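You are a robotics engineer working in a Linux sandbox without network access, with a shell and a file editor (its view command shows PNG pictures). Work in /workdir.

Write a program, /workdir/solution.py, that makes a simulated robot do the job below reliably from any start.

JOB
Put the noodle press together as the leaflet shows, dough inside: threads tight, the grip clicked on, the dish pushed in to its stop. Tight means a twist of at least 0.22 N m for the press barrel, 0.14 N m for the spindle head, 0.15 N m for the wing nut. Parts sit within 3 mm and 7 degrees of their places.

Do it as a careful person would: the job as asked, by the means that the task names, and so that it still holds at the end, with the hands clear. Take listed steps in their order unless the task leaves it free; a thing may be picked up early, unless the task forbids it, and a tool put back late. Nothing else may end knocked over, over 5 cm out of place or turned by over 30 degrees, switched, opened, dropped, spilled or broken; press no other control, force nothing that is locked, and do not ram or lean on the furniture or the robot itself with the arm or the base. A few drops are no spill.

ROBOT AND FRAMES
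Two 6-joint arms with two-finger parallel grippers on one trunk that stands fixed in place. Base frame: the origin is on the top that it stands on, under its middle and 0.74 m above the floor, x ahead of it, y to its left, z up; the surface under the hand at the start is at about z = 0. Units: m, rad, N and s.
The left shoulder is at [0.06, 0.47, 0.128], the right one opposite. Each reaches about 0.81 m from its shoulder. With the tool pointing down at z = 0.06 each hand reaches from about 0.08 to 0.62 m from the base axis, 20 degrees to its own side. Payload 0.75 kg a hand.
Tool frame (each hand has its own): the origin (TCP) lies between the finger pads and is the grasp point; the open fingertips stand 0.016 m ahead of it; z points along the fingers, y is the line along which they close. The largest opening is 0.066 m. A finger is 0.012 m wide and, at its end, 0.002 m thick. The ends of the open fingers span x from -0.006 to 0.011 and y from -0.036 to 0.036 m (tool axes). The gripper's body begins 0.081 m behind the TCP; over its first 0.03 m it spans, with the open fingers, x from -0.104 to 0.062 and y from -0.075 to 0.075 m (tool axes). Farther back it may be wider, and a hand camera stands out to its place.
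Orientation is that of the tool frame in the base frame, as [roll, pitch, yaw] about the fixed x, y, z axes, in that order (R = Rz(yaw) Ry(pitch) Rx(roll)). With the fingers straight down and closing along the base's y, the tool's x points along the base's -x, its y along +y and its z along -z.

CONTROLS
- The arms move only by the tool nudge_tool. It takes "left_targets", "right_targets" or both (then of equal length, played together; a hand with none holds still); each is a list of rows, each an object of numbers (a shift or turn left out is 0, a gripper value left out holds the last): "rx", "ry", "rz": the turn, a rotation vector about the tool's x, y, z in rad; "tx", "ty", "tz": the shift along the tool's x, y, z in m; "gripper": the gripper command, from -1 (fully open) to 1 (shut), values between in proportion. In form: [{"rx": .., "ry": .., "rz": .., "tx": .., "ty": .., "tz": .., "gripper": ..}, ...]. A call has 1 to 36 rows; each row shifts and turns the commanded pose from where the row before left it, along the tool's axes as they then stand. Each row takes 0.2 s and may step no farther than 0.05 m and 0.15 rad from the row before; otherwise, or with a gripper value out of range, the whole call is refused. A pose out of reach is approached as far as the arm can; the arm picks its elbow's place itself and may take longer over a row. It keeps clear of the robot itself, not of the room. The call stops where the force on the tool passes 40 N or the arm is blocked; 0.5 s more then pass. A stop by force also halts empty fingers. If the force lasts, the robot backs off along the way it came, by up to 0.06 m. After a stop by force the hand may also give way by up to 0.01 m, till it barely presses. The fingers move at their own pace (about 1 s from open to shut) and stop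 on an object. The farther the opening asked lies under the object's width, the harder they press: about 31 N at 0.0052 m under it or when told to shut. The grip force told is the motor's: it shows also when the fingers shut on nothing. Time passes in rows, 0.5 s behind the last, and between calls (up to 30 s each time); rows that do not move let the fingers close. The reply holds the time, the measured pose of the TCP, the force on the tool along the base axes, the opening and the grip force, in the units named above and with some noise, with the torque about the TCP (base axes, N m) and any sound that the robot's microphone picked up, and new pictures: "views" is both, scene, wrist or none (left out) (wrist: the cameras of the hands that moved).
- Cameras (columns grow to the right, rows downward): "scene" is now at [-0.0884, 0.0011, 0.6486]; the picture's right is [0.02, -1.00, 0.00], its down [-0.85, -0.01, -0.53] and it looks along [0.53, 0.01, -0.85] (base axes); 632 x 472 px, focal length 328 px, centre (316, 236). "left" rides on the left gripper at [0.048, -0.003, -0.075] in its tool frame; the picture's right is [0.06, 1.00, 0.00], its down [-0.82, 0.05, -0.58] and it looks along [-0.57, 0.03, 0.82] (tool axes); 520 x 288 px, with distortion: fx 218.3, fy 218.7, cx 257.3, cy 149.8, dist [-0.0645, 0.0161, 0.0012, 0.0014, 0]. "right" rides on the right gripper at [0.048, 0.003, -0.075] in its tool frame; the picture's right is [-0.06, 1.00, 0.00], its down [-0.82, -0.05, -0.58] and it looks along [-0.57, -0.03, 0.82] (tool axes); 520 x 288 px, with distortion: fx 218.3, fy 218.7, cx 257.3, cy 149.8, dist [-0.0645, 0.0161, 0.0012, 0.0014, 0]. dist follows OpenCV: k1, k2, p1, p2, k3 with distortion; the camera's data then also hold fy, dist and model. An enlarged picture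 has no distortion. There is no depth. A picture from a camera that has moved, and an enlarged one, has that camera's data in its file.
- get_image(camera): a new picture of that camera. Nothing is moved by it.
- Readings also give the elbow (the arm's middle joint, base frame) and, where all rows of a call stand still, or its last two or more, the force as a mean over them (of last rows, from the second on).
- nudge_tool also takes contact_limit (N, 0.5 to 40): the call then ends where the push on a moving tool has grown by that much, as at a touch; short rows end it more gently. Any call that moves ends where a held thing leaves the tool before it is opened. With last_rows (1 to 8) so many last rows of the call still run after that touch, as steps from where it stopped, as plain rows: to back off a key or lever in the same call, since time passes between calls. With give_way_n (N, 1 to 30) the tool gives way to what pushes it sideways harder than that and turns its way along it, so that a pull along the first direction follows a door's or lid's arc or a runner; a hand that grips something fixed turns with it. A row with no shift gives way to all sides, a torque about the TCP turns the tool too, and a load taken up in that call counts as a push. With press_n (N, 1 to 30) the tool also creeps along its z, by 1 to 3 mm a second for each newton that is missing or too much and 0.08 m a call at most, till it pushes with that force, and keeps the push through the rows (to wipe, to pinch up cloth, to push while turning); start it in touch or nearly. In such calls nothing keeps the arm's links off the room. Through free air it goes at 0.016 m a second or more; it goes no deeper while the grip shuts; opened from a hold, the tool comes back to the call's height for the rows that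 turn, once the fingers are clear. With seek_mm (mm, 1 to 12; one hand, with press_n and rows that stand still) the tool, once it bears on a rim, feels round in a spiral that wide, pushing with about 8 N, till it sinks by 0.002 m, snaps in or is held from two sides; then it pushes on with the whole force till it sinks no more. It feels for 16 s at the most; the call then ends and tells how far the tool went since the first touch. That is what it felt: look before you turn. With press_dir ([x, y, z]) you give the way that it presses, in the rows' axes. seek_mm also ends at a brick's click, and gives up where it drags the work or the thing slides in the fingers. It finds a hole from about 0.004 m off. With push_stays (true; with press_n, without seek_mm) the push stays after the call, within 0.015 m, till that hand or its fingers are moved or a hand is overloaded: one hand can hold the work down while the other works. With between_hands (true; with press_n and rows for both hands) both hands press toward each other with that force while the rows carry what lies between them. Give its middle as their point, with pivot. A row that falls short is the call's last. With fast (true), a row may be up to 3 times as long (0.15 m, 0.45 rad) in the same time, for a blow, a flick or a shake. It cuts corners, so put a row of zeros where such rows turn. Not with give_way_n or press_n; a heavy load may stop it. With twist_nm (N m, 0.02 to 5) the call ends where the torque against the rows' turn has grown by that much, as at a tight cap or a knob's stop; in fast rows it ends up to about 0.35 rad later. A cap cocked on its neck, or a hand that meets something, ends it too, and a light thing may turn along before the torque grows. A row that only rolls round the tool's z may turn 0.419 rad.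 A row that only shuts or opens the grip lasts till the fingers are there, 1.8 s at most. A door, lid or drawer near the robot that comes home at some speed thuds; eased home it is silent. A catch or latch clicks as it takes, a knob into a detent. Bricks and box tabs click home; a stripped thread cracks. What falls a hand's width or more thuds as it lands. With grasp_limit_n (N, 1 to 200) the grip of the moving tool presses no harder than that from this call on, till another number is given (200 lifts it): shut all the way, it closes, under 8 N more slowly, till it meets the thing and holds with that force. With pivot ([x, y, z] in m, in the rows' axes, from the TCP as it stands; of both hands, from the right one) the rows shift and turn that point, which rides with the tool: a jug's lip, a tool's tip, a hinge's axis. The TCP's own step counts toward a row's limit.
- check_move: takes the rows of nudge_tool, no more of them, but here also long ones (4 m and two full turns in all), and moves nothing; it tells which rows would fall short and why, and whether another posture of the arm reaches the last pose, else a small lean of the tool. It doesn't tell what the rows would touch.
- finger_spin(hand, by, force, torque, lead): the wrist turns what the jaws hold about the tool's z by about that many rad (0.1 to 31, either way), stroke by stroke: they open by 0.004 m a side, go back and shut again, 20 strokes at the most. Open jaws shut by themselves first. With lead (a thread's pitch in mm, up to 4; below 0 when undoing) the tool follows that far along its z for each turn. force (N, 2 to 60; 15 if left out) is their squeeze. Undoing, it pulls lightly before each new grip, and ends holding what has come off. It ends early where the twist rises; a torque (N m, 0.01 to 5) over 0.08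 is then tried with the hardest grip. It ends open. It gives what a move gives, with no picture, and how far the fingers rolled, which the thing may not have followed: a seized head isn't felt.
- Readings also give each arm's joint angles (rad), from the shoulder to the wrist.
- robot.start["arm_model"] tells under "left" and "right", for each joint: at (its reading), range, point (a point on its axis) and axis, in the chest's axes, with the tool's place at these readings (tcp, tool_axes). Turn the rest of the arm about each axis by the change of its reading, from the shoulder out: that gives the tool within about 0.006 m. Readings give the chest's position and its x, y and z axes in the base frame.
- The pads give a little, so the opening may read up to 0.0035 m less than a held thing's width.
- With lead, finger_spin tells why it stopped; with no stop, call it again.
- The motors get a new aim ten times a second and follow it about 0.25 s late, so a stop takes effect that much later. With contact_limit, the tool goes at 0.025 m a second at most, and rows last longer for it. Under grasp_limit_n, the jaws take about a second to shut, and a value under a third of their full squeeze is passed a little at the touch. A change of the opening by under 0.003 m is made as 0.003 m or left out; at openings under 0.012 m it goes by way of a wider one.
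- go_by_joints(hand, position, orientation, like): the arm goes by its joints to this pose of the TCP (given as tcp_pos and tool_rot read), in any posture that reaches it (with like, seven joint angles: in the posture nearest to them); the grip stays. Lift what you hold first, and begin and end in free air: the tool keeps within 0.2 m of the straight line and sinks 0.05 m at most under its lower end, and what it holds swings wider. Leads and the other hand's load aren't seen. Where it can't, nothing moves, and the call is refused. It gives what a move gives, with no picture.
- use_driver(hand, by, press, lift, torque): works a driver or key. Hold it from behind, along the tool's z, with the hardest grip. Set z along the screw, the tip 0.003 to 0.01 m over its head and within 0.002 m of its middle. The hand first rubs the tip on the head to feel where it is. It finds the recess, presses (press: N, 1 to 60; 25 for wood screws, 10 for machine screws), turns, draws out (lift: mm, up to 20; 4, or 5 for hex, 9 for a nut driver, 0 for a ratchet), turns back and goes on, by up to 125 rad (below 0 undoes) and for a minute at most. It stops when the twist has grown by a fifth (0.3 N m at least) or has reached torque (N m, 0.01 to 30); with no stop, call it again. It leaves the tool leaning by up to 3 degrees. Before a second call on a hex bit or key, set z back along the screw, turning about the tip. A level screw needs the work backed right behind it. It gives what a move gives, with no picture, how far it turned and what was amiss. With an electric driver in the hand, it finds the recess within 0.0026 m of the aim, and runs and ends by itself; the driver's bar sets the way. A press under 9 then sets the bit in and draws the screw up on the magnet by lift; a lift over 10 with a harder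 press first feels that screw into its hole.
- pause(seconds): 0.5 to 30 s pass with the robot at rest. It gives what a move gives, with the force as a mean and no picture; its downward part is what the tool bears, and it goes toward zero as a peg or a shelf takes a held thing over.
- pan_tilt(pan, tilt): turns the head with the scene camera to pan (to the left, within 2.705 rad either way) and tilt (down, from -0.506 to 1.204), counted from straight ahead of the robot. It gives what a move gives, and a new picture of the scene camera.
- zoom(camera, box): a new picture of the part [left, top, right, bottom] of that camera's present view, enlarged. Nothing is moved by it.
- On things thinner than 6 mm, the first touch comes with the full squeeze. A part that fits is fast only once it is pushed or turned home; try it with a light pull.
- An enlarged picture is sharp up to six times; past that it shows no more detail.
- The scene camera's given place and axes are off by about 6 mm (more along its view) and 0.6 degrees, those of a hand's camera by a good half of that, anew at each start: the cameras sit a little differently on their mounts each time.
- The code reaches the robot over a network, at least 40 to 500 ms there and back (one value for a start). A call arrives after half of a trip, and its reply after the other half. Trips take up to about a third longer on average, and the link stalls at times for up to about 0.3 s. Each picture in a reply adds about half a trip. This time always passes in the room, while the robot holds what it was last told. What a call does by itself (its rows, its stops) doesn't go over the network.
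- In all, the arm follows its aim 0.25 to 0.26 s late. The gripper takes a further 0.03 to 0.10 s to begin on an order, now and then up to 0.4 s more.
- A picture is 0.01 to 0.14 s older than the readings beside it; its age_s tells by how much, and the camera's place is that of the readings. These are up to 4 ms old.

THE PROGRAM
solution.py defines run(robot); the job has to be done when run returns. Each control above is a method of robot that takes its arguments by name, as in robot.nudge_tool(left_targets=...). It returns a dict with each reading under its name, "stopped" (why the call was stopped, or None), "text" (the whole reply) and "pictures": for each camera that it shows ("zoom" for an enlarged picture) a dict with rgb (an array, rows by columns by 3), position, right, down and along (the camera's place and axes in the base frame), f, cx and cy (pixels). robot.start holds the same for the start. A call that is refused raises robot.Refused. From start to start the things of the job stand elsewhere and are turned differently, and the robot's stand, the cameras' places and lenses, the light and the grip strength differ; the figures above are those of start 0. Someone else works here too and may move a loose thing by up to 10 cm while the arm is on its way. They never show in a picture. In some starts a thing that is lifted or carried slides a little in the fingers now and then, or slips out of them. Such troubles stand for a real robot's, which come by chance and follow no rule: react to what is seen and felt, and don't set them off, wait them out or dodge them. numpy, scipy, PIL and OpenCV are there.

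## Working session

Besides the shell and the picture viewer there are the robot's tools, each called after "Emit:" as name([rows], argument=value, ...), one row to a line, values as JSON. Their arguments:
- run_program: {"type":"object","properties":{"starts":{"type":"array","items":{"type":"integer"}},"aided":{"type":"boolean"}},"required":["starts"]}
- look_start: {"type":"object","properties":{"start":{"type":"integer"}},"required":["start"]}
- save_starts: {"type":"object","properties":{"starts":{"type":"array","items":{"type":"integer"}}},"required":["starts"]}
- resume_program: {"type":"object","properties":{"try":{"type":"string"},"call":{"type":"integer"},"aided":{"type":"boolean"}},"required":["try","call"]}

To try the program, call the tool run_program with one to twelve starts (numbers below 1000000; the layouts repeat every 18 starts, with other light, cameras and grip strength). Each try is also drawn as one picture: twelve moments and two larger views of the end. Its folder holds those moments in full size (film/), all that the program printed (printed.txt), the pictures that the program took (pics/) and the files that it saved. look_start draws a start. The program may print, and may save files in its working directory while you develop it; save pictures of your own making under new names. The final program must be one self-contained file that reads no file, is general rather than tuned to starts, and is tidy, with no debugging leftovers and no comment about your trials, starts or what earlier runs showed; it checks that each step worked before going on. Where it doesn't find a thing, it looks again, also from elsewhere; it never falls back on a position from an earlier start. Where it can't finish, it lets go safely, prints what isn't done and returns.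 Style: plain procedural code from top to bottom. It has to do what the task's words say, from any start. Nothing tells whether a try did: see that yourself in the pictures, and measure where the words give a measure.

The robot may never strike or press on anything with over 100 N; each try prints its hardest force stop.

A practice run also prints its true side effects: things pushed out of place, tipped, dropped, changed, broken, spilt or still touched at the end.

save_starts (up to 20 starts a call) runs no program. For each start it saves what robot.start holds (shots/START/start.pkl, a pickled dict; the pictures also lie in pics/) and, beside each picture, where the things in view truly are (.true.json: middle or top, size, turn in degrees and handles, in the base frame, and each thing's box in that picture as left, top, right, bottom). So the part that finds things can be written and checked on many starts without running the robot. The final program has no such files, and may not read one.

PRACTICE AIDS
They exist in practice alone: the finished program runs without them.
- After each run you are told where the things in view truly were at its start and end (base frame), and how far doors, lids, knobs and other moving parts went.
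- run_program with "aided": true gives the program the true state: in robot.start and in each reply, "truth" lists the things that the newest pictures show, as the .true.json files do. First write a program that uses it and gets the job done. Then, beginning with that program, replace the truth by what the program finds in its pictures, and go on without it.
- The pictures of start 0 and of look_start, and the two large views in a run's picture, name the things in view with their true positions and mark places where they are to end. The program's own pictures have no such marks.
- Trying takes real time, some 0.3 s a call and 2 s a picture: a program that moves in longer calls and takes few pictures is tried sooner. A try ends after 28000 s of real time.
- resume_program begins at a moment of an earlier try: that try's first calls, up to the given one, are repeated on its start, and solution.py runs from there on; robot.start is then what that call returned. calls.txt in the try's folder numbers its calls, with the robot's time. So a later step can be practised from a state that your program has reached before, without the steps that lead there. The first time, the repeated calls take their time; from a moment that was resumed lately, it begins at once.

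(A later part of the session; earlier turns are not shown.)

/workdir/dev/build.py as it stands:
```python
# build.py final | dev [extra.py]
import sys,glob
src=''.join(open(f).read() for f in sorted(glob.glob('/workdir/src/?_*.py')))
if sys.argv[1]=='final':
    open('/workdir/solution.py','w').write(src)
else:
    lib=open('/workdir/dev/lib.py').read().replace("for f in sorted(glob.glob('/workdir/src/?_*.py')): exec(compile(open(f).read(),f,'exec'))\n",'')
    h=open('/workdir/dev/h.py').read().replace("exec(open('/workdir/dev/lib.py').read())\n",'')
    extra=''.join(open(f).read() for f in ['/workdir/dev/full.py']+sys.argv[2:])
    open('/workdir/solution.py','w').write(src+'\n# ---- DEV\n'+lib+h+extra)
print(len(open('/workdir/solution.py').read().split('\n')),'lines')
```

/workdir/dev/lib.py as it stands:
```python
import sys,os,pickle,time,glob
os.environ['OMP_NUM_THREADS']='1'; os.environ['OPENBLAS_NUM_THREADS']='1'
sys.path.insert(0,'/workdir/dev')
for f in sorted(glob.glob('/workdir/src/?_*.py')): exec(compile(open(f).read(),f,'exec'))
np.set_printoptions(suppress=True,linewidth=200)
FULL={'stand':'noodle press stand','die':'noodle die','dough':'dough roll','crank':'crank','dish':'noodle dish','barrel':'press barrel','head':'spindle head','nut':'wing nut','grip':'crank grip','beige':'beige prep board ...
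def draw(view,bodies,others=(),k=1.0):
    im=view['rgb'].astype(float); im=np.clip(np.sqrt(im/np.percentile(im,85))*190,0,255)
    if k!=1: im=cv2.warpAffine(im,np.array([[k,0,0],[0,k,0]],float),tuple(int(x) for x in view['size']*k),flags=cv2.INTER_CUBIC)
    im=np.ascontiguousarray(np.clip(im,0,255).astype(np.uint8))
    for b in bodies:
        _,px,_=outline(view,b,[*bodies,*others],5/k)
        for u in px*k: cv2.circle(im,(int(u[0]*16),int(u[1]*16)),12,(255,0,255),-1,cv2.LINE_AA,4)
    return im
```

```bash
cd /workdir && sed -n 290,520p src/i_steps.py; cat src/j_run.py
```

```text
        for over in (8, 4):
            line_up(name, lambda: seat_of(name, entry + over, yaw))
        settle(hand, tool_for(name, seat_of(name, entry + 3, yaw)))
        for height in np.linspace(entry + 3, lowest, int((entry + 3 - lowest) / 6) + 2)[1:]:
            glide(hand, tool_for(name, seat_of(name, height, yaw)), touching=True)
        check_hold(name)
        if seat + misfit_of(name)[1] < release + 4:
            return
    raise Setback(f"the {name} does not go in")


def release_on(name, drop=0.0):
    """Lets the part go on the press and looks how it sits."""
    hand, base = carrier_of(name), SEATS[name][0]
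    let_go(name, base, [0.7, 0.7, 1], 1.5, 0.035)
    things[name]["local"] = shift(z=-drop * MM) @ things[name]["local"]
    return spot(name, hand, [0.7, 0.7, 1], [1, 1, 1])


def require(name, good):
    """Gives the part up as loose unless it sits well."""
    if not good:
        side, up, tilt = misfit_of(name)
        reattach(name, None, 1, 1)
        raise Setback(f"the {name} does not sit in its place: {side:.1f} mm aside, {up:.1f} mm up, {tilt:.1f} degrees")


def seated(name, highest=3.0):
    side, up, tilt = misfit_of(name)
    return side < 2.8 and -3.5 < up < highest and tilt < 6.5


def put_die():
    lower("die", ALL_ROUND)
    require("die", release_on("die", 2.5) and seated("die"))


def dough_shows_inside():
    """Whether the far edge of the dough's top shows through the barrel's mouth, at its proper depth."""
    look("scene", points_of("barrel", 0.02))
    view, frame = snapshot("scene", points_of("barrel")), pose_of("barrel")
    pixels = project(view, carry(frame, circle(19.5, 54) * MM))
    mouth = carry(frame, [0, 0, 75 * MM])
    shown = np.linalg.norm(on_plane(view, pixels, mouth[2]) - mouth, axis=1) < 20 * MM
    normals = unit(np.roll(pixels, 1, 0) - np.roll(pixels, -1, 0))[:, ::-1] * [1, -1]
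    offsets, strengths = edges_across(view, pixels[shown], normals[shown], 6)
    log("dough score", (strengths * np.exp(-0.5 * (offsets / 3) ** 2)).max(1).mean())
    return (strengths * np.exp(-0.5 * (offsets / 3) ** 2)).max(1).mean() > 0.2


def put_dough():
    lower("dough", ALL_ROUND)
    hand = carrier_of("dough")
    let_go("dough", None, [1, 1, 5], 4, 0.035)
    park(hand)
    sticking_out = pose_of("dough")
    believe("dough", seat_of("dough", SEATS["dough"][4]), "barrel", 0.5, 0.5)
    if not dough_shows_inside():
        believe("dough", sticking_out, None, [1, 1, 5], 4)
        if spot("dough", "scene", [0.5, 0.5, 3], 2) or locate(survey(), "dough"):
            raise Setback("the dough is not down in the barrel")
        believe("dough", seat_of("dough", SEATS["dough"][4]), "barrel", 0.5, 0.5)


def find_square(hand):
    """Turns the head's frame to the square on its spindle, as the hand's camera shows it from two sides."""
    scores, angles = 0, np.arange(90) * DEG
    for side in (0, -0.4 * np.sign(roll_of(hand))):
        glide(hand, pose_of(hand) @ about_z(side))
        if not spot("head", hand, 0.2, 0.2):
            raise Setback("the head is not where it was")
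        view = snapshot(hand, carry(pose_of("head"), [[0, 0, 0.045], [0, 0, 0.08]]))
        stud = {"model": {**SHAPES["head"], "hulls": SHAPES["head"]["hulls"][-1:]}, "pose": pose_of("head")}
        outlines = [outline(view, {"model": SQUARE, "pose": stud["pose"] @ about_z(angle)}, [stud], 3.0)[1:]
                    for angle in angles]
        edges = [edges_across(view, pixels, normals, 4) for pixels, normals in outlines]
        scores += np.array([(np.sqrt(strengths) * np.exp(-0.5 * (offsets / 1.8) ** 2)).max(1).mean()
                            for offsets, strengths in edges])
    believe("head", pose_of("head") @ about_z(angles[np.argmax(scores)]), "barrel", 0.3, 0.3)


def put_crank():
    if pose_of("crank")[2, 3] < 0.1:
        grasp = turning_grasp("head", SIDE, 0.0)
        set_jaws(grasp["hand"], OPEN)
        travel(grasp["hand"], way_to(grasp["tool"])[0])
        find_square(grasp["hand"])
    lower("crank", crank_yaws())
    require("crank", release_on("crank") and seated("crank"))


def put_on(name):
    """Sets a part loosely on its thread or pin, unless it is there already."""
    if not seated(name, 11):
        lower(name, ALL_ROUND)
        link["turned"] = 0.0
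        require(name, release_on(name) and seated(name, 11))
    reattach(name, SEATS[name][0], 0.7, 1)


def put_grip():
    """Sets the grip on its pin and presses on its top with the shut fingertips till it snaps home."""
    put_on("grip")
    hand, tool, _ = thumb_pose()
    set_jaws(hand, 0)
    travel(hand, tool)
    if not spot("grip", hand, 0.3, 0.3):
        raise Setback("the grip is not where it was")
    over = carry(pose_of("grip"), [0, 0, 38 * MM]) - carry(tool, [2.6 * MM, 0, 16 * MM])
    settle(hand, shift(*over) @ tool, MM)
    replies = (press_down(hand, force, 2) for force in (4, 12, 16, 20, 24, 28, 32))
    clicked = any(sound in reply["text"] for reply in replies for sound in ("snap", "click"))
    press_down(hand, 1, 3)
    withdraw(hand, 0.02 * UP)
    require("grip", spot("grip", hand, [0.5, 0.5, 2], 1) and seated("grip", 5))
    if not clicked:
        raise Setback("the grip did not click")


def put_dish():
    """Holds the dish by its rim and slides it under the bridge till it presses on the stop."""
    side, up, _ = misfit_of("dish")
    if side < DISH_ENTRY - SEATS["dish"][1] and abs(up) < 3 and abs(pose_of("dish")[:3, 0] @ pose_of("stand")[:3, 0]) > 0.9:
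        options = picks("dish", pose_of("dish"), grasps_of("dish", pose_of("dish"), TILTS[np.abs(TILTS) < 0.6]), SIDE)
        if not options:
            raise Setback("no arm can get at the dish")
        take("dish", options[0])
        yaw = np.pi * (pose_of("dish")[:3, 0] @ pose_of("stand")[:3, 0] < 0)
    else:
        yaw = bring("dish", [0, np.pi])
        for height in (10, 2):
            line_up("dish", lambda: lane_at(DISH_ENTRY, height, yaw))
    hand, start = carrier_of("dish"), (inverse(pose_of("stand")) @ pose_of("dish"))[0, 3] / MM
    for x in np.linspace(start, SEATS["dish"][1] - 6, int(start / 20) + 2)[1:]:
        glide(hand, tool_for("dish", lane_at(x, 0.5, yaw)), touching=True)
    require("dish", release_on("dish") and seated("dish"))


# ---------------------------------------------------------------- screwing

def roll_of(hand, joints=None):
    """The wrist's roll; it grows as the tool turns a thread tight."""
    return -SIDE[hand] * (arms[hand]["joints"] if joints is None else joints)[5]


def roll(hand, angle, step, sink=0.0, **options):
    """Turns the tool about its axis while it sinks along it; returns the reply and the angle that it turned."""
    arm, count, before = arms[hand], int(abs(angle) / step - 0.01) + 1, roll_of(hand)
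    reply = call("nudge_tool", **{hand + "_targets": [{"rz": angle / count, "tz": sink / count}] * count}, **options)
    aim = backward(hand, forward(hand, arm["aim"]) @ about_z(angle) @ shift(z=sink))
    arm["aim"] = arm["joints"] if reply["stopped"] or aim is None else aim
    return reply, roll_of(hand) - before


def turning_grasp(name, hands, wanted=-2.7):
    """A grasp straight along the part's axis, with the wrist's roll as near the wanted one as can be."""
    point, width, force = HOLDS[name]
    frame, options = seat_of(name, SEATS[name][4] + misfit_of(name)[1]), []
    azimuths = yaw_of(pose_of(name)) - yaw_of(frame) + np.pi / 2 + np.arange(0, 6.28, np.pi if name == "nut" else 0.1)
    for hand in hands:
        for azimuth in azimuths:
            tool = frame @ grasp_at(point, azimuth) @ shift(x=PINCH[0])
            ease = ease_of(hand, way_to(tool))
            if ease > -0.05:
                options.append({"hand": hand, "tool": tool, "pose": inverse(pose_of(name)) @ tool, "force": force,
                                "cost": abs(roll_of(hand, joints_for(hand, tool)) - wanted) - 3 * min(ease, 0.25),
                                "width": width * MM, "open": min(OPEN, (width + 16) * MM)})
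    if not options:
        raise Setback(f"no arm can turn the {name}")
    return min(options, key=lambda option: option["cost"])


def tighten(hand, twist):
    """Turns on in small steps till the wrist bears this twist; tells whether it came to that."""
    return any(roll(hand, 0.008, 1)[0][hand + "_wrist_torque"][2] > twist for _ in range(20))


def stroke(name, hand):
    """Turns the held part on as far as the wrist goes, slowly near the thread's end; tells whether it met a stop."""
    pitch, turns, _ = THREADS[name]
    while roll_of(hand) < 2.6:
        free = 2 * np.pi * turns - 0.9 - link["turned"]
        angle = min(2.75 - roll_of(hand), free if free > 0.2 else 1, 5)
        reply, done = roll(hand, angle, 0.15 if free > 0.2 else 0.03, angle * pitch * MM / (2 * np.pi), twist_nm=0.15)
        link["turned"] += done
        if reply["stopped"]:
            return True
        if done < angle / 2:
            raise Setback(f"the {hand} wrist does not turn")
    return False


def screw(name):
    """Turns the part down its thread stroke by stroke, and tightens it."""
    _, turns, tight = THREADS[name]
    grasp, friction, margin = turning_grasp(name, SIDE), 0.15, 2.0
    hand, base = grasp["hand"], SEATS[name][0]
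    approach(name, grasp)
    for _ in range(2 * turns + 8):
        grasp = turning_grasp(name, [hand])
        back = roll_of(hand, joints_for(hand, grasp["tool"])) - roll_of(hand)
        if abs(back) > 0.3:
            roll(hand, back, 0.35)
        settle(hand, grasp["tool"], MM, 3)
        pinch(name, grasp, 0, grasp["force"])
        if link["turned"] < 3:
            glide(hand, shift(z=-3 * MM) @ pose_of(hand), touching=True)
        stopped = stroke(name, hand)
        cocked = stopped and link["turned"] < np.pi * turns and not seated(name)
        if cocked:
            link["turned"] = max(0, link["turned"] + roll(hand, max(-2.0, -2.8 - roll_of(hand)), 0.1)[1])
        firm = stopped and not cocked and tighten(hand, friction + margin * tight)
        reattach(name, base, [0.3, 0.3, 1], [0.5, 0.5, 3])
        set_jaws(hand, grasp["open"])
        if not spot(name, hand, [0.3, 0.3, 1], [0.5, 0.5, 2]):
            raise Setback(f"the {name} is not to be seen on its thread")
        log("screw", name, round(link["turned"], 2), stopped, firm, f1(misfit_of(name)))
        if firm and seated(name):
            withdraw(hand, 0.03 * UP)
            return
        if stopped:
            margin = max(margin - 0.3, 1.3)
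    raise Setback(f"the {name} does not get tight")


def screw_on(name):
    put_on(name)
    screw(name)


# ---------------------------------------------------------------- looking round and recovering

def locate(views, name):
    """Searches the views for a thing; if it is not found, what was believed of it stands."""
    riders = {other: things.pop(other) for other in SEATS if name == "stand" and things.get(other, {}).get("on")}
    before = pose_of(name) if name in things else None
    found = find(views, name)
    if not found and before is not None:
        believe(name, before, None, [2, 2, 0.5], 2)
    things.update(riders)
    return found


def search(name):
    """Looks for a thing with the hands' cameras, from several places."""
    for x, y, heading in ((0.2, 0.12, -10), (0.3, 0.3, -60), (0.3, 0.3, 40), (0.28, 0.2, -140), (0.3, 0.4, 150)):
        for hand, side in SIDE.items():
            travel(hand, shift(x, side * y, 0.23) @ about_z(side * heading * DEG) @ DOWN)
            look(hand)
            views = [snapshot(hand)]
            if "palette" not in lenses[hand]:
                lenses[hand]["palette"] = palette_of(views)
            if locate(views, name):
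                return True
    return False


def review():
    """Takes the arms out of the way and makes sure where all loose things are."""
    for hand in SIDE:
        park(hand)
    views, seen, missed = survey(), {}, link.pop("missed", None)
    for view in views:
        seen |= observe(view, [body_of(name) for name in things if name != "leaflet"])
    for name in SHAPES:
        loose = name in things and name != "leaflet" and things[name]["on"] is None
        if name not in things or loose and (name == missed or not (name in seen or spot(name, "scene", 1.5, 2))):
            if not locate(views, name) and name == missed and name != "stand":
                del things[name]
    for name in ("stand", *SEATS):
        if name not in things and not locate(views, name) and not search(name):
            raise Setback(f"the {name} is not to be seen")


def calibrate():
    """Looks at the table from several postures, which tells the filter each arm's errors."""
    for hand, side in SIDE.items():
        for x, y, z, heading, tilt in ((0.22, 0.2, 0.2, -20, 0), (0.25, 0.3, 0.2, -70, 15), (0.3, 0.15, 0.18, 30, -15),
                                       (0.22, 0.1, 0.16, 0, 0)):
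            travel(hand, shift(x, side * y, z) @ about_z(side * heading * DEG) @ about_y(tilt * DEG) @ DOWN)
            look(hand)


def put_away(name):
    """Lowers a held part near where it was taken till it touches, however it now sits in the fingers."""
    hand = carrier_of(name)
    picked, spots = arms[hand]["picked"], free_spots(name)
    height = -carry(pose(picked) @ things[name]["local"], SHAPES[name]["points"])[:, 2].min()
    costs = np.linalg.norm(spots[:, :2] - picked[:2, 3], axis=1) - 3 * np.minimum(spots[:, 3], 0.05)
    withdraw(hand, 0.04 * UP, 0.6)
    for x, y, z, _ in spots[np.argsort(costs)][:60]:
        for heading in np.array([0, 60, -60, 120, -120, 180]) * DEG:
            tool = shift(x, y, z + max(height, 0.02)) @ about_z(heading) @ pose(picked)
            tools = [shift(z=0.055) @ tool, tool]
            if ease_of(hand, tools) > 0.1 and min(room_for(hand, name, tools, OPEN)) > 7 * MM:
                travel(hand, tools[0])
                press_down(hand, 2, 6)
                return
    raise Setback(f"there is no free place for the {name}")


def free_hands():
    """Lets go of whatever is held, and draws the open hands back."""
    for hand in SIDE:
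        for name in [name for name in things if things[name]["on"] == hand]:
            if name == "stand" or name == "dish" and abs(misfit_of(name)[1]) < 4 and misfit_of(name)[0] < 80:
                let_go(name, None, 3, 3)
                believe(name, resting(name, pose_of(name)), None, [3, 3, 0.3], [0.1, 0.1, 3])
            elif name in THREADS and seated(name, 9):
                let_go(name, SEATS[name][0], 1, 2, 0.02)
            else:
                if holds(hand) or arms[hand]["width"] > 3 * MM:
                    put_away(name)
                    set_jaws(hand, OPEN)
                del things[name]
        if pose_of(hand)[2, 3] < 0.24:
            set_jaws(hand, min(OPEN, arms[hand]["width"] + 18 * MM))
            withdraw(hand, -0.05 * pose_of(hand)[:3, 2])


# ---------------------------------------------------------------- the job

STEPS = {"looking round": calibrate, "the die": put_die, "the barrel": lambda: screw_on("barrel"),
         "the dough": put_dough, "the head": lambda: screw_on("head"), "the crank": put_crank,
         "the wing nut": lambda: screw_on("nut"), "the grip": put_grip, "the dish": put_dish}


def carry_out(title, step):
    """Does a step, starting it anew after a setback; tells whether it got done."""
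    for attempt in range(8):
        try:
            if attempt:
                free_hands()
            review()
            if step is not calibrate:
                place_stand()
            step()
            return True
        except Setback as reason:
            print(f"{title}: {reason}")
    return False


def run(robot):
    begin(robot)
    call("pan_tilt", pan=0.0, tilt=1.05)
    left = list(STEPS)
    while left and carry_out(left[0], STEPS[left[0]]):
        left.pop(0)
    try:
        free_hands()
        for hand in SIDE:
            park(hand)
    except Setback as reason:
        print(f"clearing the hands: {reason}")
    print("Not done: " + ", ".join(left) if left else "The noodle press is put together.")
```

```bash
cd /workdir && python dev/build.py dev && cat dev/t.sh dev/l.sh && cat dev/h.py | head -120
```

```text
2172 lines
#!/bin/bash
# terse log
W=${W:-170} /workdir/dev/l.sh "$@" | sed -E 's/ (blue|beige) [0-9./]*//g; s/ cam [0-9./]*$//; s/^([0-9]+) t[0-9]+/\1/; s/ Mz[-0-9.]*//; s/ F \[([-0-9]*)\.[0-9] ([-0-9]*)\.[0-9] ([-0-9]*)\.[0-9]\]/ F(\1 \2 \3)/' | grep -v -E "see (left|right|scene)$"
#!/bin/bash
# l.sh run [from] [to]
awk -v a=${2:-0} -v b=${3:-99999} '$1>=a && $1<=b' /workdir/runs/$1/log.txt | grep -v "see .* finger" | grep -v -E "> stops so far[^|]*$" | sed "s/{'grasp_limit_n': 200}//;s/  */ /g;s/ nudge / /;s/; the commanded pose is now the measured one//;s/'//g" | grep -v -E "^[0-9]+ t[0-9]+ > stopped in row[^|]*$" | awk '{ if ($3=="+") {$1="";$2=""; printf "%s", $0} else printf "\n%s", $0 }' | cut -c1-${W:-220}; echo
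# dev harness: logging, overlays, checkpoints
exec(open('/workdir/dev/lib.py').read())
from PIL import Image
class H: n=0; t=0; f=None; truth={}; r=None; pics=True; auto=False
def log(*a):
    if H.f is None: H.f=open('log.txt','a')
    print('%d t%.0f'%(H.n,H.t),*a,file=H.f,flush=True)
def f1(v,k=1): return '['+' '.join('%.1f'%(x/k) for x in v)+']'
def fp(T): return f1(T[:3,3],MM)+' z'+f1(T[:2,2],DEG)+'%s yaw%.0f'%('v' if T[2,2]<0 else '^',yaw_of(T)/DEG)
_call=call
def call(control,**k):
    if H.auto and H.n: save()
    r=_call(control,**k); H.n+=1; H.t=r.get('t',H.t)
    for t in r.get('truth',[]) or []: H.truth[t['name']]=t
    if 'left_tcp_pos' in r:
        H.r=r; hs=[h for h in SIDE if h+'_targets' in k or k.get('hand')==h]
        o={a:b for a,b in k.items() if 'targets' not in a and a!='hand'}
        for h in hs:
            log(' ',h[0].upper(),control[:5],len(k.get(h+'_targets',[])),o or '',fp(pose_of(h)),'F',f1(r[h+'_ft_force']),'Mz%.2f'%r[h+'_wrist_torque'][2],'w%.1f/%.0f'%(r[h+'_width']/MM,r[h+'_finger_force']),r['stopped'] or '')
        x=[l for l in r['text'].split('\n') if l and not l.startswith(('stops so far','t:','left_','right_','left joints','right joints','chest','head pan','truth'))]
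        if x and control!='pan_tilt': log('    >',' | '.join(x)[:420])
    return r
_observe=observe
def observe(view,bodies):
    e0=errors.copy(); b0=[middle_of(b) for b in bodies]; c0=camera_of(view['camera'])[0]
    r=_observe(view,bodies); c1=camera_of(view['camera'])[0]
    if bodies:
        mv={b['name']:np.linalg.norm(carry(inverse(c1),middle_of(body_of(b['name'])))-carry(inverse(c0),m))/MM for b,m in zip(bodies,b0) if b['name'] in things}
        log('    see',view['camera'],' '.join('%s %.2f/%.1f'%(n,s,mv.get(n,0)) for n,s in r.items()) or 'NONE','cam %.1f/%.2f'%(gap(c0,c1)[0]/MM,gap(c0,c1)[1]/DEG))
    H.view=view
    return r
def overlay(view,tag=''):
    if H.pics:
        view['pose']=camera_of(view['camera'])[0]
        Image.fromarray(draw(view,occluders(view),k=1.0 if view['camera']=='scene' else 1.25)).save('v%04d%s.jpg'%(H.n,tag),quality=88)
_look=look
def look(*a,**k):
    r=_look(*a,**k); overlay(H.view); return r
def save():
    if 'table' in link and (not os.path.exists('link.pkl') or H.n%25==0): pickle.dump({k:v for k,v in link.items() if k!='robot'},open('link.pkl','wb'))
    os.makedirs('ck',exist_ok=True); pickle.dump((H.n,errors,cov,arms,lenses,things,globals().get('done')),open('ck/%d.pkl'%H.n,'wb'))
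def checkpoint(tag=''): log('CHECKPOINT',tag); save()
def restore(robot,run,n):
    d='/workdir/runs/'+run
    if os.path.exists(d+'/ck%d.pkl'%n): H.n,errors[:],cov[:],l,a,le,th,dn=pickle.load(open(d+'/ck%d.pkl'%n,'rb'))
    else: H.n,errors[:],cov[:],a,le,th,dn=pickle.load(open(d+'/ck/%d.pkl'%n,'rb')); l=pickle.load(open(d+'/link.pkl','rb'))
    link.update(l,robot=robot); arms.update(a); lenses.update(le); things.update(th)
    if dn is not None: done[:]=dn
def azim(name,yaw): return yaw*DEG-yaw_of(pose_of(name))
def rel(a,b): log('rel',a,'in',b,fp(inverse(pose_of(b))@pose_of(a)))
def state():
    for n in things: log('   ',n,things[n]['on'] or '',fp(pose_of(n)))
    for h in SIDE: log('   ',h,f1(errors[SLOTS[h]][:6],DEG),f1(errors[SLOTS[h]][6:9],MM),f1(errors[SLOTS[h]][15:18],MM),f1(errors[SLOTS[h]][18:21],DEG))
```

Emit:
run_program(starts=[2,3,4,5])

```text
start 2: the program ran to its end; ended at 1047 s after 511 calls; force stops 0; side effects: none; picture: runs/035_start2/film.png
truly, at the start (base frame, m): noodle press stand middle [0.392, 0.032, 0.028], turned -95.0 degrees; noodle die middle [0.213, 0.285, 0.009], turned 72.0 degrees; dough roll middle [0.352, 0.182, 0.019], turned 11.0 degrees; crank middle [0.197, 0.177, 0.017], turned -143.0 degrees; noodle dish middle [0.305, -0.345, 0.018], turned -163.0 degrees; press barrel middle [0.347, 0.416, 0.036], turned -118.0 degrees; spindle head middle [0.396, 0.32, 0.049], turned 88.0 degrees; wing nut middle [0.379, -0.141, 0.017], turned 172.0 degrees; crank grip middle [0.196, -0.102, 0.011], turned 135.0 degrees; blue prep board middle [0.355, -0.205, 0.008], turned -94.0 degrees; beige prep board middle [0.348, 0.367, 0.004], turned -92.0 degrees; noodle press leaflet middle [0.6, 0.09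, 0.133], turned -90.0 degrees
truly, at the end (base frame, m): noodle press stand middle [0.253, 0.036, 0.028], turned -95.0 degrees; dough roll middle [0.274, 0.035, 0.081], turned 22.0 degrees; crank middle [0.247, 0.028, 0.174], turned -169.0 degrees; noodle dish middle [0.305, -0.345, 0.018], turned -163.0 degrees; press barrel middle [0.274, 0.034, 0.082], turned 101.0 degrees; spindle head middle [0.274, 0.034, 0.143], turned 13.0 degrees; wing nut middle [0.274, 0.034, 0.183], turned 178.0 degrees; crank grip middle [0.196, -0.102, 0.011], turned 135.0 degrees; noodle press leaflet middle [0.6, 0.09, 0.133], turned -90.0 degrees; blue prep board middle [0.355, -0.205, 0.008], turned -94.0 degrees; beige prep board middle [0.348, 0.367, 0.004], turned -92.0 degrees
44 t89 the die: the stand is not where it was
71 t151 the die: the stand is not yet in its place
471 t964 the wing nut: the nut is not to be seen on its thread
481 t985 the wing nut: the nut is not where it was
491 t1006 the wing nut: the nut is not where it was
501 t1026 the wing nut: the nut is not where it was
511 t1046 the wing nut: the nut is not where it was

start 3: the program ran to its end; ended at 1414 s after 703 calls; force stops 0; side effects: press grip is still touched; picture: runs/035_start3/film.png
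truly, at the start (base frame, m): noodle press stand middle [0.384, -0.098, 0.028], turned -72.0 degrees; noodle die middle [0.155, 0.337, 0.005], turned 101.0 degrees; dough roll middle [0.286, 0.121, 0.027], turned -132.0 degrees; crank middle [0.252, -0.279, 0.028], turned 170.0 degrees; noodle dish middle [0.274, -0.362, 0.018], turned -90.0 degrees; press barrel middle [0.293, 0.212, 0.046], turned 85.0 degrees; spindle head middle [0.375, 0.215, 0.037], turned -157.0 degrees; wing nut middle [0.402, -0.572, 0.009], turned -121.0 degrees; crank grip middle [0.484, -0.386, 0.011], turned -78.0 degrees; beige prep board middle [0.353, 0.207, 0.004], turned -95.0 degrees; blue prep board middle [0.335, -0.35, 0.008], turned -89.0 degrees; noodle press leaflet middle [0.593, -0.075, 0.133], turned -90.0 degrees
truly, at the end (base frame, m): noodle press stand middle [0.212, -0.018, 0.028], turned -83.0 degrees; dough roll middle [0.235, -0.016, 0.081], turned 49.0 degrees; crank middle [0.215, 0.004, 0.174], turned 135.0 degrees; noodle dish middle [0.264, -0.367, 0.018], turned -89.0 degrees; press barrel middle [0.234, -0.016, 0.082], turned -14.0 degrees; spindle head middle [0.234, -0.016, 0.143], turned 46.0 degrees; crank grip middle [0.194, 0.025, 0.189], turned 176.0 degrees; blue prep board middle [0.324, -0.354, 0.008], turned -88.0 degrees; beige prep board middle [0.355, 0.206, 0.004], turned -95.0 degrees; noodle press leaflet middle [0.593, -0.075, 0.133], turned -90.0 degrees
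382 t739 the wing nut: the stand is not where it was
564 t1109 the grip: the stand is not where it was
587 t1165 the grip: stopped in row 6 (right hand): the held thing left the tool; the commanded pose is now the measured one
612 t1207 the grip: the stand is not where it was
666 t1324 the grip: the grip does not sit in its place: 3.1 mm aside, 1.4 mm up, 2.3 degrees
683 t1368 the grip: nudge_tool was refused: 32 is not a number from 1 to 30
701 t1414 the grip: nudge_tool was refused: 32 is not a number from 1 to 30

start 4: the program ran to its end; ended at 977 s after 507 calls; force stops 0; side effects: none; picture: runs/035_start4/film.png
truly, at the start (base frame, m): noodle press stand middle [0.304, -0.152, 0.028], turned -58.0 degrees; noodle die middle [0.099, 0.022, 0.005], turned -39.0 degrees; dough roll middle [0.122, 0.283, 0.019], turned -143.0 degrees; crank middle [0.2, -0.385, 0.033], turned 26.0 degrees; noodle dish middle [0.256, -0.528, 0.018], turned 151.0 degrees; press barrel middle [0.324, 0.222, 0.036], turned -156.0 degrees; spindle head middle [0.37, 0.142, 0.037], turned 73.0 degrees; wing nut middle [0.355, -0.289, 0.016], turned 154.0 degrees; crank grip middle [0.417, -0.457, 0.011], turned -9.0 degrees; napkin middle [0.294, 0.453, 0.019], its own corners [[0.289, 0.467, 0.001], [0.229, 0.382, 0.001], [0.384, 0.416, 0.001], [0.348, 0.58, -0.017]], 23% lying open; blue prep board middle [0.278, -0.424, 0.008], turned -82.0 degrees; beige prep board middle [0.311, 0.17, 0.004], turned -92.0 degrees; noodle press leaflet middle [0.55, -0.092, 0.133], turned -89.0 degrees; top drawer tower drawer middle [0.443, 0.83, -0.011], slid to 0.0 (shut 0.0, open 0.304)
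truly, at the end (base frame, m): noodle press stand middle [0.244, -0.072, 0.028], turned -55.0 degrees; crank middle [0.285, -0.074, 0.174], turned -35.0 degrees; noodle dish middle [0.257, -0.529, 0.018], turned 150.0 degrees; press barrel middle [0.262, -0.059, 0.082], turned 88.0 degrees; spindle head middle [0.262, -0.059, 0.143], turned 56.0 degrees; wing nut middle [0.262, -0.059, 0.183], turned 98.0 degrees; crank grip middle [0.417, -0.457, 0.011], turned -9.0 degrees; napkin middle [0.294, 0.453, 0.019], its own corners [[0.289, 0.467, 0.001], [0.229, 0.382, 0.001], [0.384, 0.416, 0.001], [0.348, 0.58, -0.017]], 23% lying open; noodle press leaflet middle [0.55, -0.092, 0.133], turned -89.0 degrees; beige prep board middle [0.311, 0.17, 0.004], turned -92.0 degrees; blue prep board middle [0.279, -0.425, 0.008], turned -83.0 degrees
truly, parts that move: top drawer tower drawer slides from 0 (shut) to 304 (open) mm: 0 at the start, 0 to 0 on the way, 0 at the end
58 t106 the die: the stand is not yet in its place
456 t878 the wing nut: the nut is not to be seen on its thread
466 t897 the wing nut: the nut is not where it was
476 t916 the wing nut: the nut is not where it was
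486 t935 the wing nut: the nut is not where it was
496 t955 the wing nut: the nut is not where it was
507 t976 the wing nut: the nut is not where it was

start 5: the program ran to its end; ended at 1040 s after 546 calls; force stops 0; side effects: none; picture: runs/035_start5/film.png
truly, at the start (base frame, m): noodle press stand middle [0.427, -0.063, 0.028], turned 66.0 degrees; noodle die middle [0.61, 0.185, 0.005], turned 82.0 degrees; dough roll middle [0.276, 0.34, 0.027], turned 58.0 degrees; crank middle [0.508, -0.282, 0.01], turned -91.0 degrees; noodle dish middle [0.281, -0.381, 0.018], turned 63.0 degrees; press barrel middle [0.382, 0.165, 0.036], turned 10.0 degrees; spindle head middle [0.369, 0.248, 0.037], turned -11.0 degrees; wing nut middle [0.452, -0.431, 0.016], turned -103.0 degrees; crank grip middle [0.393, -0.212, 0.019], turned 68.0 degrees; beige prep board middle [0.349, 0.216, 0.004], turned -93.0 degrees; blue prep board middle [0.365, -0.311, 0.008], turned -90.0 degrees; noodle press leaflet middle [0.643, -0.075, 0.133], turned -90.0 degrees; napkin middle [0.393, 0.503, 0.019], its own corners [[0.388, 0.517, 0.001], [0.329, 0.432, 0.001], [0.484, 0.466, 0.001], [0.448, 0.63, -0.017]], 23% lying open
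truly, at the end (base frame, m): noodle press stand middle [0.329, -0.072, 0.028], turned 64.0 degrees; noodle die middle [0.309, -0.063, 0.057], turned 38.0 degrees; dough roll middle [0.308, -0.062, 0.081], turned -54.0 degrees; crank middle [0.284, -0.05, 0.174], turned 151.0 degrees; noodle dish middle [0.283, -0.382, 0.018], turned 63.0 degrees; press barrel middle [0.309, -0.063, 0.082], turned 135.0 degrees; spindle head middle [0.309, -0.063, 0.143], turned 64.0 degrees; wing nut middle [0.309, -0.063, 0.182], turned 109.0 degrees; crank grip middle [0.394, -0.213, 0.019], turned 69.0 degrees; napkin middle [0.393, 0.503, 0.019], its own corners [[0.388, 0.517, 0.001], [0.329, 0.432, 0.001], [0.484, 0.466, 0.001], [0.448, 0.63, -0.017]], 23% lying open; blue prep board middle [0.366, -0.312, 0.008], turned -89.0 degrees; noodle press leaflet middle [0.643, -0.075, 0.133], turned -90.0 degrees; beige prep board middle [0.349, 0.216, 0.004], turned -93.0 degrees
45 t79 the die: the stand is not where it was
496 t952 the wing nut: the nut is not to be seen on its thread
505 t969 the wing nut: the nut is not where it was
516 t987 the wing nut: the nut is not where it was
527 t1006 the wing nut: the nut is not where it was
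536 t1022 the wing nut: the nut is not where it was
546 t1039 the wing nut: the nut is not where it was
```

```bash
cd /workdir && grep -E "STEP|PRINT|MISFIT|screw |dough score" runs/035_start2/log.txt | cut -c1-150; dev/t.sh 035_start2 440 475
```

```text
1 t1 STEP looking round
35 t65 STEP the die
44 t89 PRINT the die: the stand is not where it was
71 t151 PRINT the die: the stand is not yet in its place
103 t207   MISFIT die [0.5 1.4 0.6] True
103 t207 STEP the barrel
138 t268   MISFIT barrel [1.9 7.7 1.8] True
138 t268   DO screw barrel
153 t304 screw barrel 5.42 False False [0.8 3.7 0.3]
161 t327 screw barrel 10.81 False False [1.3 1.2 0.2]
175 t357 screw barrel 12.79 True True [1.1 0.1 0.2]
176 t360 STEP the dough
214 t429 dough score 0.795391
214 t429 STEP the head
244 t480   MISFIT head [0.5 6.0 0.2] True
244 t480   DO screw head
258 t518 screw head 5.4 False False [0.4 3.5 0.4]
266 t540 screw head 10.87 False False [0.3 1.2 0.3]
277 t569 screw head 12.65 True True [0.5 0.2 0.6]
278 t572 STEP the crank
324 t658   MISFIT crank [0.7 2.1 4.7] True
324 t658 STEP the wing nut
355 t718   MISFIT nut [0.3 6.6 0.6] True
355 t718   DO screw nut
369 t756 screw nut 5.7 False False [0.1 6.2 0.5]
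375 t769 screw nut 8.83 False False [0.3 6.0 0.5]
381 t782 screw nut 11.96 False False [0.3 5.3 0.3]
389 t800 screw nut 15.08 False False [0.4 4.9 0.2]
397 t817 screw nut 18.21 False False [0.4 4.4 0.2]
404 t832 screw nut 21.35 False False [0.6 4.0 0.4]
410 t848 screw nut 24.48 False False [0.7 3.7 0.2]
418 t864 screw nut 27.62 False False [0.6 2.8 0.5]
425 t879 screw nut 30.74 False False [0.6 2.4 0.5]
433 t896 screw nut 33.89 False False [0.9 1.8 0.1]
441 t912 screw nut 37.02 False False [0.6 1.2 0.4]
471 t964 PRINT the wing nut: the nut is not to be seen on its thread
481 t985 PRINT the wing nut: the nut is not where it was
491 t1006 PRINT the wing nut: the nut is not where it was
501 t1026 PRINT the wing nut: the nut is not where it was
511 t1046 PRINT the wing nut: the nut is not where it was

440 L 1 [275.5 32.9 197.3] z[0.2 0.2]v yaw-40 F(3 -7 0) w55.6/0 
441 see left head 0.75/0.4 crank 0.56/0.6 nut 0.78/0.9 stand 0.63/0.4
441 screw nut 37.02 False False [0.6 1.2 0.4]
442 L 9 [274.3 32.7 197.8] z[0.2 0.2]v yaw138 F(1 -3 -1) w55.6/0 
443 L 4 [273.2 30.3 198.0] z[-0.3 -0.2]v yaw140 F(-7 13 -4) w55.6/0 
444 L 4 [275.4 32.3 195.3] z[0.3 0.4]v yaw140 F(0 -2 2) w55.6/0 
445 L 4 [274.5 30.6 199.1] z[0.0 -0.2]v yaw140 F(3 -5 -2) w55.6/0 
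446 L 1 [276.3 31.9 199.2] z[0.1 -0.3]v yaw140 F(1 -3 -0) w38.5/29 
447 L 34 {twist_nm: 0.15} [276.3 31.9 199.3] z[-0.1 -0.2]v yaw84 F(-2 4 -2) w38.5/30 
448 L 34 {twist_nm: 0.15} [288.7 31.9 202.1] z[1.4 -1.5]v yaw53 F(-0 0 0) w11.5/30 stopped in row 18 (left hand): the held thing left the tool
449 L 1 [288.7 32.0 202.2] z[1.4 -1.5]v yaw53 F(-0 0 1) w11.5/30 
450 L 1 [288.7 32.0 202.2] z[1.4 -1.5]v yaw53 F(-0 1 1) w11.5/30 
451 L 1 [288.7 32.0 202.3] z[1.3 -1.6]v yaw53 F(0 0 1) w11.2/30 
452 L 1 [288.8 32.2 202.8] z[1.3 -1.5]v yaw52 F(-6 12 -0) w10.9/30 
453 L 1 [288.8 32.2 202.9] z[1.3 -1.5]v yaw52 F(2 -4 4) w10.9/30 
454 L 1 [288.8 32.2 203.0] z[1.2 -1.5]v yaw51 F(1 -4 5) w10.9/30 
455 L 1 [288.8 32.2 203.0] z[1.2 -1.5]v yaw51 F(2 -4 5) w10.5/30 
456 L 1 [288.7 32.2 203.2] z[1.4 -1.5]v yaw50 F(1 -1 3) w10.5/30 
457 L 1 [288.7 32.2 203.2] z[1.4 -1.4]v yaw50 F(4 -9 8) w10.5/30 
458 L 1 [288.6 32.2 203.1] z[1.3 -1.5]v yaw49 F(3 -3 5) w10.5/30 
459 L 1 [288.6 32.2 203.2] z[1.3 -1.5]v yaw49 F(2 -5 4) w10.5/30 
460 L 1 [288.6 32.2 203.2] z[1.3 -1.6]v yaw49 F(2 -3 4) w10.5/30 
461 L 1 [288.5 32.3 203.3] z[1.3 -1.5]v yaw48 F(2 -3 5) w10.1/30 
462 L 1 [288.5 32.3 203.3] z[1.2 -1.6]v yaw47 F(1 -3 5) w10.1/30 
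463 L 1 [288.6 32.0 203.6] z[1.2 -1.6]v yaw47 F(-6 11 0) w10.1/30 
464 L 1 [288.6 32.0 203.6] z[1.3 -1.6]v yaw47 F(5 -10 8) w10.1/29 
465 L 1 [288.5 32.1 203.7] z[1.3 -1.5]v yaw46 F(-6 11 -0) w9.8/30 
466 L 1 [288.5 32.1 203.8] z[1.3 -1.5]v yaw46 F(-5 10 0) w9.8/30 
467 L 1 [288.5 32.1 203.8] z[1.3 -1.5]v yaw45 F(2 -3 5) w9.8/30 
468 L 1 [288.5 32.1 203.8] z[1.3 -1.6]v yaw45 F(5 -9 8) w9.8/30 
469 L 1 [288.4 31.8 203.3] z[1.2 -1.6]v yaw45 F(-2 3 -0) w56.0/0 
470 see left head 0.81/3.6 barrel 0.72/2.9 grip 0.80/2.1
471 see left head 0.82/0.3 barrel 0.60/0.3 grip 0.83/0.2
471 PRINT the wing nut: the nut is not to be seen on its thread
472 L 1 [287.1 30.0 203.4] z[1.8 -0.7]v yaw45 F(1 -0 -0) w65.8/0 
473 L 8 [286.6 32.1 252.1] z[1.6 -0.8]v yaw45 F(-6 15 -8) w65.8/0 
474 L 22 [243.1 500.4 277.7] z[0.6 -1.5]v yaw-180 F(5 -0 5) w65.8/0 
```

```bash
cd /workdir && grep -E "STEP|PRINT|MISFIT|screw [bh]|dough score" runs/035_start4/log.txt | cut -c1-150 | head -24; dev/t.sh 035_start4 420 440 | head -24;  dev/t.sh 035_start5 460 480 | head -24; grep -E "screw nut" runs/035_start3/log.txt runs/035_start5/log.txt  | cut -c1-150
```

```text
1 t1 STEP looking round
35 t56 STEP the die
58 t106 PRINT the die: the stand is not yet in its place
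90 t158   MISFIT die [0.1 1.7 1.3] True
90 t158 STEP the barrel
124 t213   MISFIT barrel [0.6 7.9 0.3] True
124 t213   DO screw barrel
140 t256 screw barrel 5.41 False False [0.6 4.6 0.1]
149 t281 screw barrel 10.89 False False [0.8 2.1 0.2]
161 t306 screw barrel 12.75 True True [0.6 1.0 0.4]
162 t308 STEP the dough
199 t372 dough score 0.66760886
199 t372 STEP the head
229 t419   MISFIT head [0.1 8.1 0.5] True
229 t419   DO screw head
247 t466 screw head 5.46 False False [0.6 3.8 0.5]
256 t490 screw head 10.91 False False [0.8 1.4 0.5]
267 t518 screw head 12.59 True True [1.4 0.5 0.4]
268 t521 STEP the crank
310 t591   MISFIT crank [0.7 0.8 3.1] True
310 t591 STEP the wing nut
341 t647   MISFIT nut [0.2 7.0 0.2] True
456 t878 PRINT the wing nut: the nut is not to be seen on its thread
466 t897 PRINT the wing nut: the nut is not where it was

420 see right stand 0.77/1.3 head 0.71/1.0 crank 0.84/1.1 nut 0.78/1.1
420 screw nut 33.31 False False [1.2 0.6 0.8]
421 R 9 [250.4 -56.3 198.6] z[0.2 -0.0]v yaw-94 F(5 10 1) w55.6/0 
422 R 4 [248.4 -54.7 197.5] z[-0.4 -0.2]v yaw-93 F(-5 -12 -5) w55.6/0 
423 R 1 [251.0 -55.3 197.4] z[-0.1 -0.1]v yaw-93 F(0 -3 0) w38.4/32 
424 R 21 {twist_nm: 0.15} [250.9 -55.3 196.9] z[-0.2 -0.3]v yaw87 F(-0 -5 -0) w38.4/33 
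425 R 1 [247.8 -53.4 197.0] z[-0.2 -0.2]v yaw88 F(-1 -4 -0) w55.6/0 
426 see right stand 0.75/1.3 head 0.73/1.1 crank 0.80/1.1 nut 0.76/1.1
426 screw nut 36.44 False False [1.3 -0.1 0.9]
427 R 9 [247.2 -52.6 197.2] z[-0.3 -0.0]v yaw-93 F(-1 -5 -2) w55.6/0 
428 R 4 [247.7 -52.9 198.3] z[-0.1 0.2]v yaw-93 F(5 13 4) w55.6/0 
429 R 4 [248.5 -53.2 197.7] z[0.1 0.1]v yaw-93 F(3 6 0) w55.6/0 
430 R 1 [250.8 -54.5 197.9] z[0.6 0.1]v yaw-93 F(3 7 -0) w38.4/33 
431 R 3 {twist_nm: 0.15} [251.1 -54.5 197.9] z[0.6 0.0]v yaw-114 F(4 7 -0) w38.4/33 
432 R 34 {twist_nm: 0.15} [251.8 -55.1 197.9] z[0.7 0.2]v yaw-171 F(2 2 0) w38.4/33 
433 R 34 {twist_nm: 0.15} [256.9 -58.4 198.3] z[0.7 0.2]v yaw130 F(1 1 0) w15.2/33 stopped in row 34 (right hand): the held thing left the tool
434 R 1 [257.0 -58.4 198.3] z[0.7 0.2]v yaw130 F(2 5 1) w15.2/33 
435 R 1 [257.0 -58.5 198.3] z[0.7 0.2]v yaw129 F(0 2 -0) w15.2/33 
436 R 1 [257.0 -58.4 198.3] z[0.7 0.2]v yaw129 F(0 2 -0) w15.2/33 
437 R 1 [257.0 -58.6 198.2] z[0.6 0.1]v yaw129 F(0 1 -0) w15.2/33 
438 R 1 [257.0 -58.5 198.2] z[0.7 0.1]v yaw128 F(0 2 -0) w15.2/33 
439 R 1 [257.0 -58.6 198.2] z[0.7 0.1]v yaw128 F(-1 -3 -0) w15.2/33 
440 R 1 [257.0 -58.8 198.2] z[0.7 0.0]v yaw127 F(-1 -3 0) w15.0/33 

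460 R 1 [310.2 -55.3 196.7] z[-0.3 0.0]v yaw-102 F(-6 -6 0) w38.6/27 
461 R 21 {twist_nm: 0.15} [309.0 -59.5 195.8] z[-0.7 -0.9]v yaw78 F(-0 -2 5) w38.6/27 
462 R 1 [309.2 -59.2 195.7] z[-0.6 -0.9]v yaw78 F(4 5 2) w55.7/0 
463 see right head 0.68/0.3 crank 0.73/0.4 nut 0.80/1.2 stand 0.79/0.2
463 screw nut 31.83 False False [0.9 0.9 0.6]
464 R 9 [310.7 -57.8 195.0] z[-0.3 -0.5]v yaw-103 F(-7 -11 -5) w55.7/0 
465 R 4 [311.1 -55.6 201.8] z[0.3 0.6]v yaw-102 F(4 6 -0) w55.7/0 
466 R 4 [310.8 -56.0 195.8] z[-0.2 -0.2]v yaw-102 F(-2 -4 1) w55.7/0 
467 R 4 [310.2 -56.3 196.8] z[0.1 -0.3]v yaw-102 F(5 8 0) w55.7/0 
468 R 1 [309.5 -56.4 197.0] z[0.1 -0.2]v yaw-101 F(4 5 -0) w38.6/27 
469 R 22 {twist_nm: 0.15} [309.1 -58.5 196.6] z[-0.1 -0.5]v yaw78 F(1 -1 0) w38.6/27 
470 R 1 [309.4 -58.2 196.6] z[0.0 -0.4]v yaw78 F(3 6 2) w55.7/0 
471 see right head 0.69/0.3 crank 0.69/0.3 nut 0.78/1.7 stand 0.81/0.2
471 screw nut 34.97 False False [1.2 -0.2 0.6]
472 R 9 [309.5 -57.7 196.9] z[0.0 -0.2]v yaw-102 F(-1 -1 -4) w55.7/0 
473 R 4 [309.6 -54.6 198.0] z[-0.0 0.5]v yaw-102 F(-6 -11 -4) w55.7/0 
474 R 4 [309.7 -56.2 196.1] z[-0.1 -0.2]v yaw-102 F(-1 -1 1) w55.7/0 
475 R 1 [309.6 -56.3 196.0] z[0.0 -0.3]v yaw-102 F(-0 -1 3) w38.6/27 
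476 R 13 {twist_nm: 0.15} [310.6 -57.6 195.7] z[-0.1 -0.8]v yaw154 F(1 -0 6) w38.6/27 
477 R 34 {twist_nm: 0.15} [309.4 -58.6 195.4] z[-0.1 -0.9]v yaw97 F(-1 -6 0) w38.6/27 
478 R 12 {twist_nm: 0.15} [309.5 -56.8 195.1] z[-0.0 -0.6]v yaw78 F(5 7 9) w38.6/27 
479 R 1 [309.8 -56.3 195.0] z[0.2 -0.6]v yaw78 F(4 6 2) w55.4/0 
480 see right head 0.68/0.1 crank 0.66/0.2 nut 0.79/1.3 stand 0.77/0.1
runs/035_start3/log.txt:428 t836   DO screw nut
runs/035_start3/log.txt:441 t867 screw nut 3.7 False False [0.8 5.7 0.6]
runs/035_start3/log.txt:449 t884 screw nut 6.81 False False [0.6 6.5 0.3]
runs/035_start3/log.txt:457 t901 screw nut 9.95 False False [1.2 4.4 0.5]
runs/035_start3/log.txt:463 t914 screw nut 13.08 False False [0.4 4.6 0.0]
runs/035_start3/log.txt:469 t927 screw nut 16.21 False False [0.7 3.9 0.5]
runs/035_start3/log.txt:476 t942 screw nut 19.34 False False [0.7 3.4 0.3]
runs/035_start3/log.txt:484 t957 screw nut 22.48 False False [0.9 2.7 0.4]
runs/035_start3/log.txt:492 t974 screw nut 25.62 False False [0.7 2.3 0.6]
runs/035_start3/log.txt:500 t991 screw nut 28.75 False False [0.6 1.9 0.6]
runs/035_start3/log.txt:508 t1007 screw nut 31.88 False False [0.6 1.5 0.5]
runs/035_start3/log.txt:514 t1020 screw nut 35.01 False False [0.9 0.7 0.4]
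runs/035_start3/log.txt:521 t1045 screw nut 38.17 False False [1.0 2.0 0.4]
runs/035_start3/log.txt:540 t1066 screw nut 38.21 True True [1.0 1.2 0.5]
runs/035_start5/log.txt:384 t695   DO screw nut
runs/035_start5/log.txt:397 t723 screw nut 3.62 False False [0.3 6.9 0.6]
runs/035_start5/log.txt:405 t739 screw nut 6.72 False False [1.2 5.3 0.5]
runs/035_start5/log.txt:413 t755 screw nut 9.86 False False [0.9 4.9 0.7]
runs/035_start5/log.txt:420 t771 screw nut 13.0 False False [1.2 4.1 0.7]
runs/035_start5/log.txt:428 t787 screw nut 16.13 False False [0.4 4.5 0.6]
runs/035_start5/log.txt:436 t805 screw nut 19.27 False False [0.8 3.6 0.2]
runs/035_start5/log.txt:442 t820 screw nut 22.41 False False [1.3 2.5 0.8]
runs/035_start5/log.txt:450 t836 screw nut 25.56 False False [0.6 3.9 0.4]
runs/035_start5/log.txt:457 t849 screw nut 28.7 False False [1.6 1.0 0.7]
runs/035_start5/log.txt:463 t864 screw nut 31.83 False False [0.9 0.9 0.6]
runs/035_start5/log.txt:471 t882 screw nut 34.97 False False [1.2 -0.2 0.6]
runs/035_start5/log.txt:480 t908 screw nut 38.12 False False [0.5 0.2 0.3]
runs/035_start5/log.txt:501 t963   DO screw nut
runs/035_start5/log.txt:510 t978   DO screw nut
runs/035_start5/log.txt:521 t997   DO screw nut
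runs/035_start5/log.txt:532 t1016   DO screw nut
runs/035_start5/log.txt:541 t1031   DO screw nut
```

```bash
cd /workdir && python dev/m.py 035_start2 433 482 3 0.7; cat dev/m.py
```

```text
6
import sys,glob,re,numpy as np
sys.path.insert(0,'/workdir/dev')
from util import *
# m.py run a b [cols] [scale]: montage of overlays with call numbers in a..b
run,a,b=sys.argv[1],int(sys.argv[2]),int(sys.argv[3]); cols=int(sys.argv[4]) if len(sys.argv)>4 else 2; sc=float(sys.argv[5]) if len(sys.argv)>5 else 1
fs=[f for f in sorted(glob.glob(f'/workdir/runs/{run}/v*.jpg')) if a<=int(re.search(r'/v(\d+)',f)[1])<=b]
ims=[np.array(Image.open(f)) for f in fs]
grid(ims,'/tmp/a.png',cols,sc,labels=[f.split('/')[-1] for f in fs]); print(len(fs))
```

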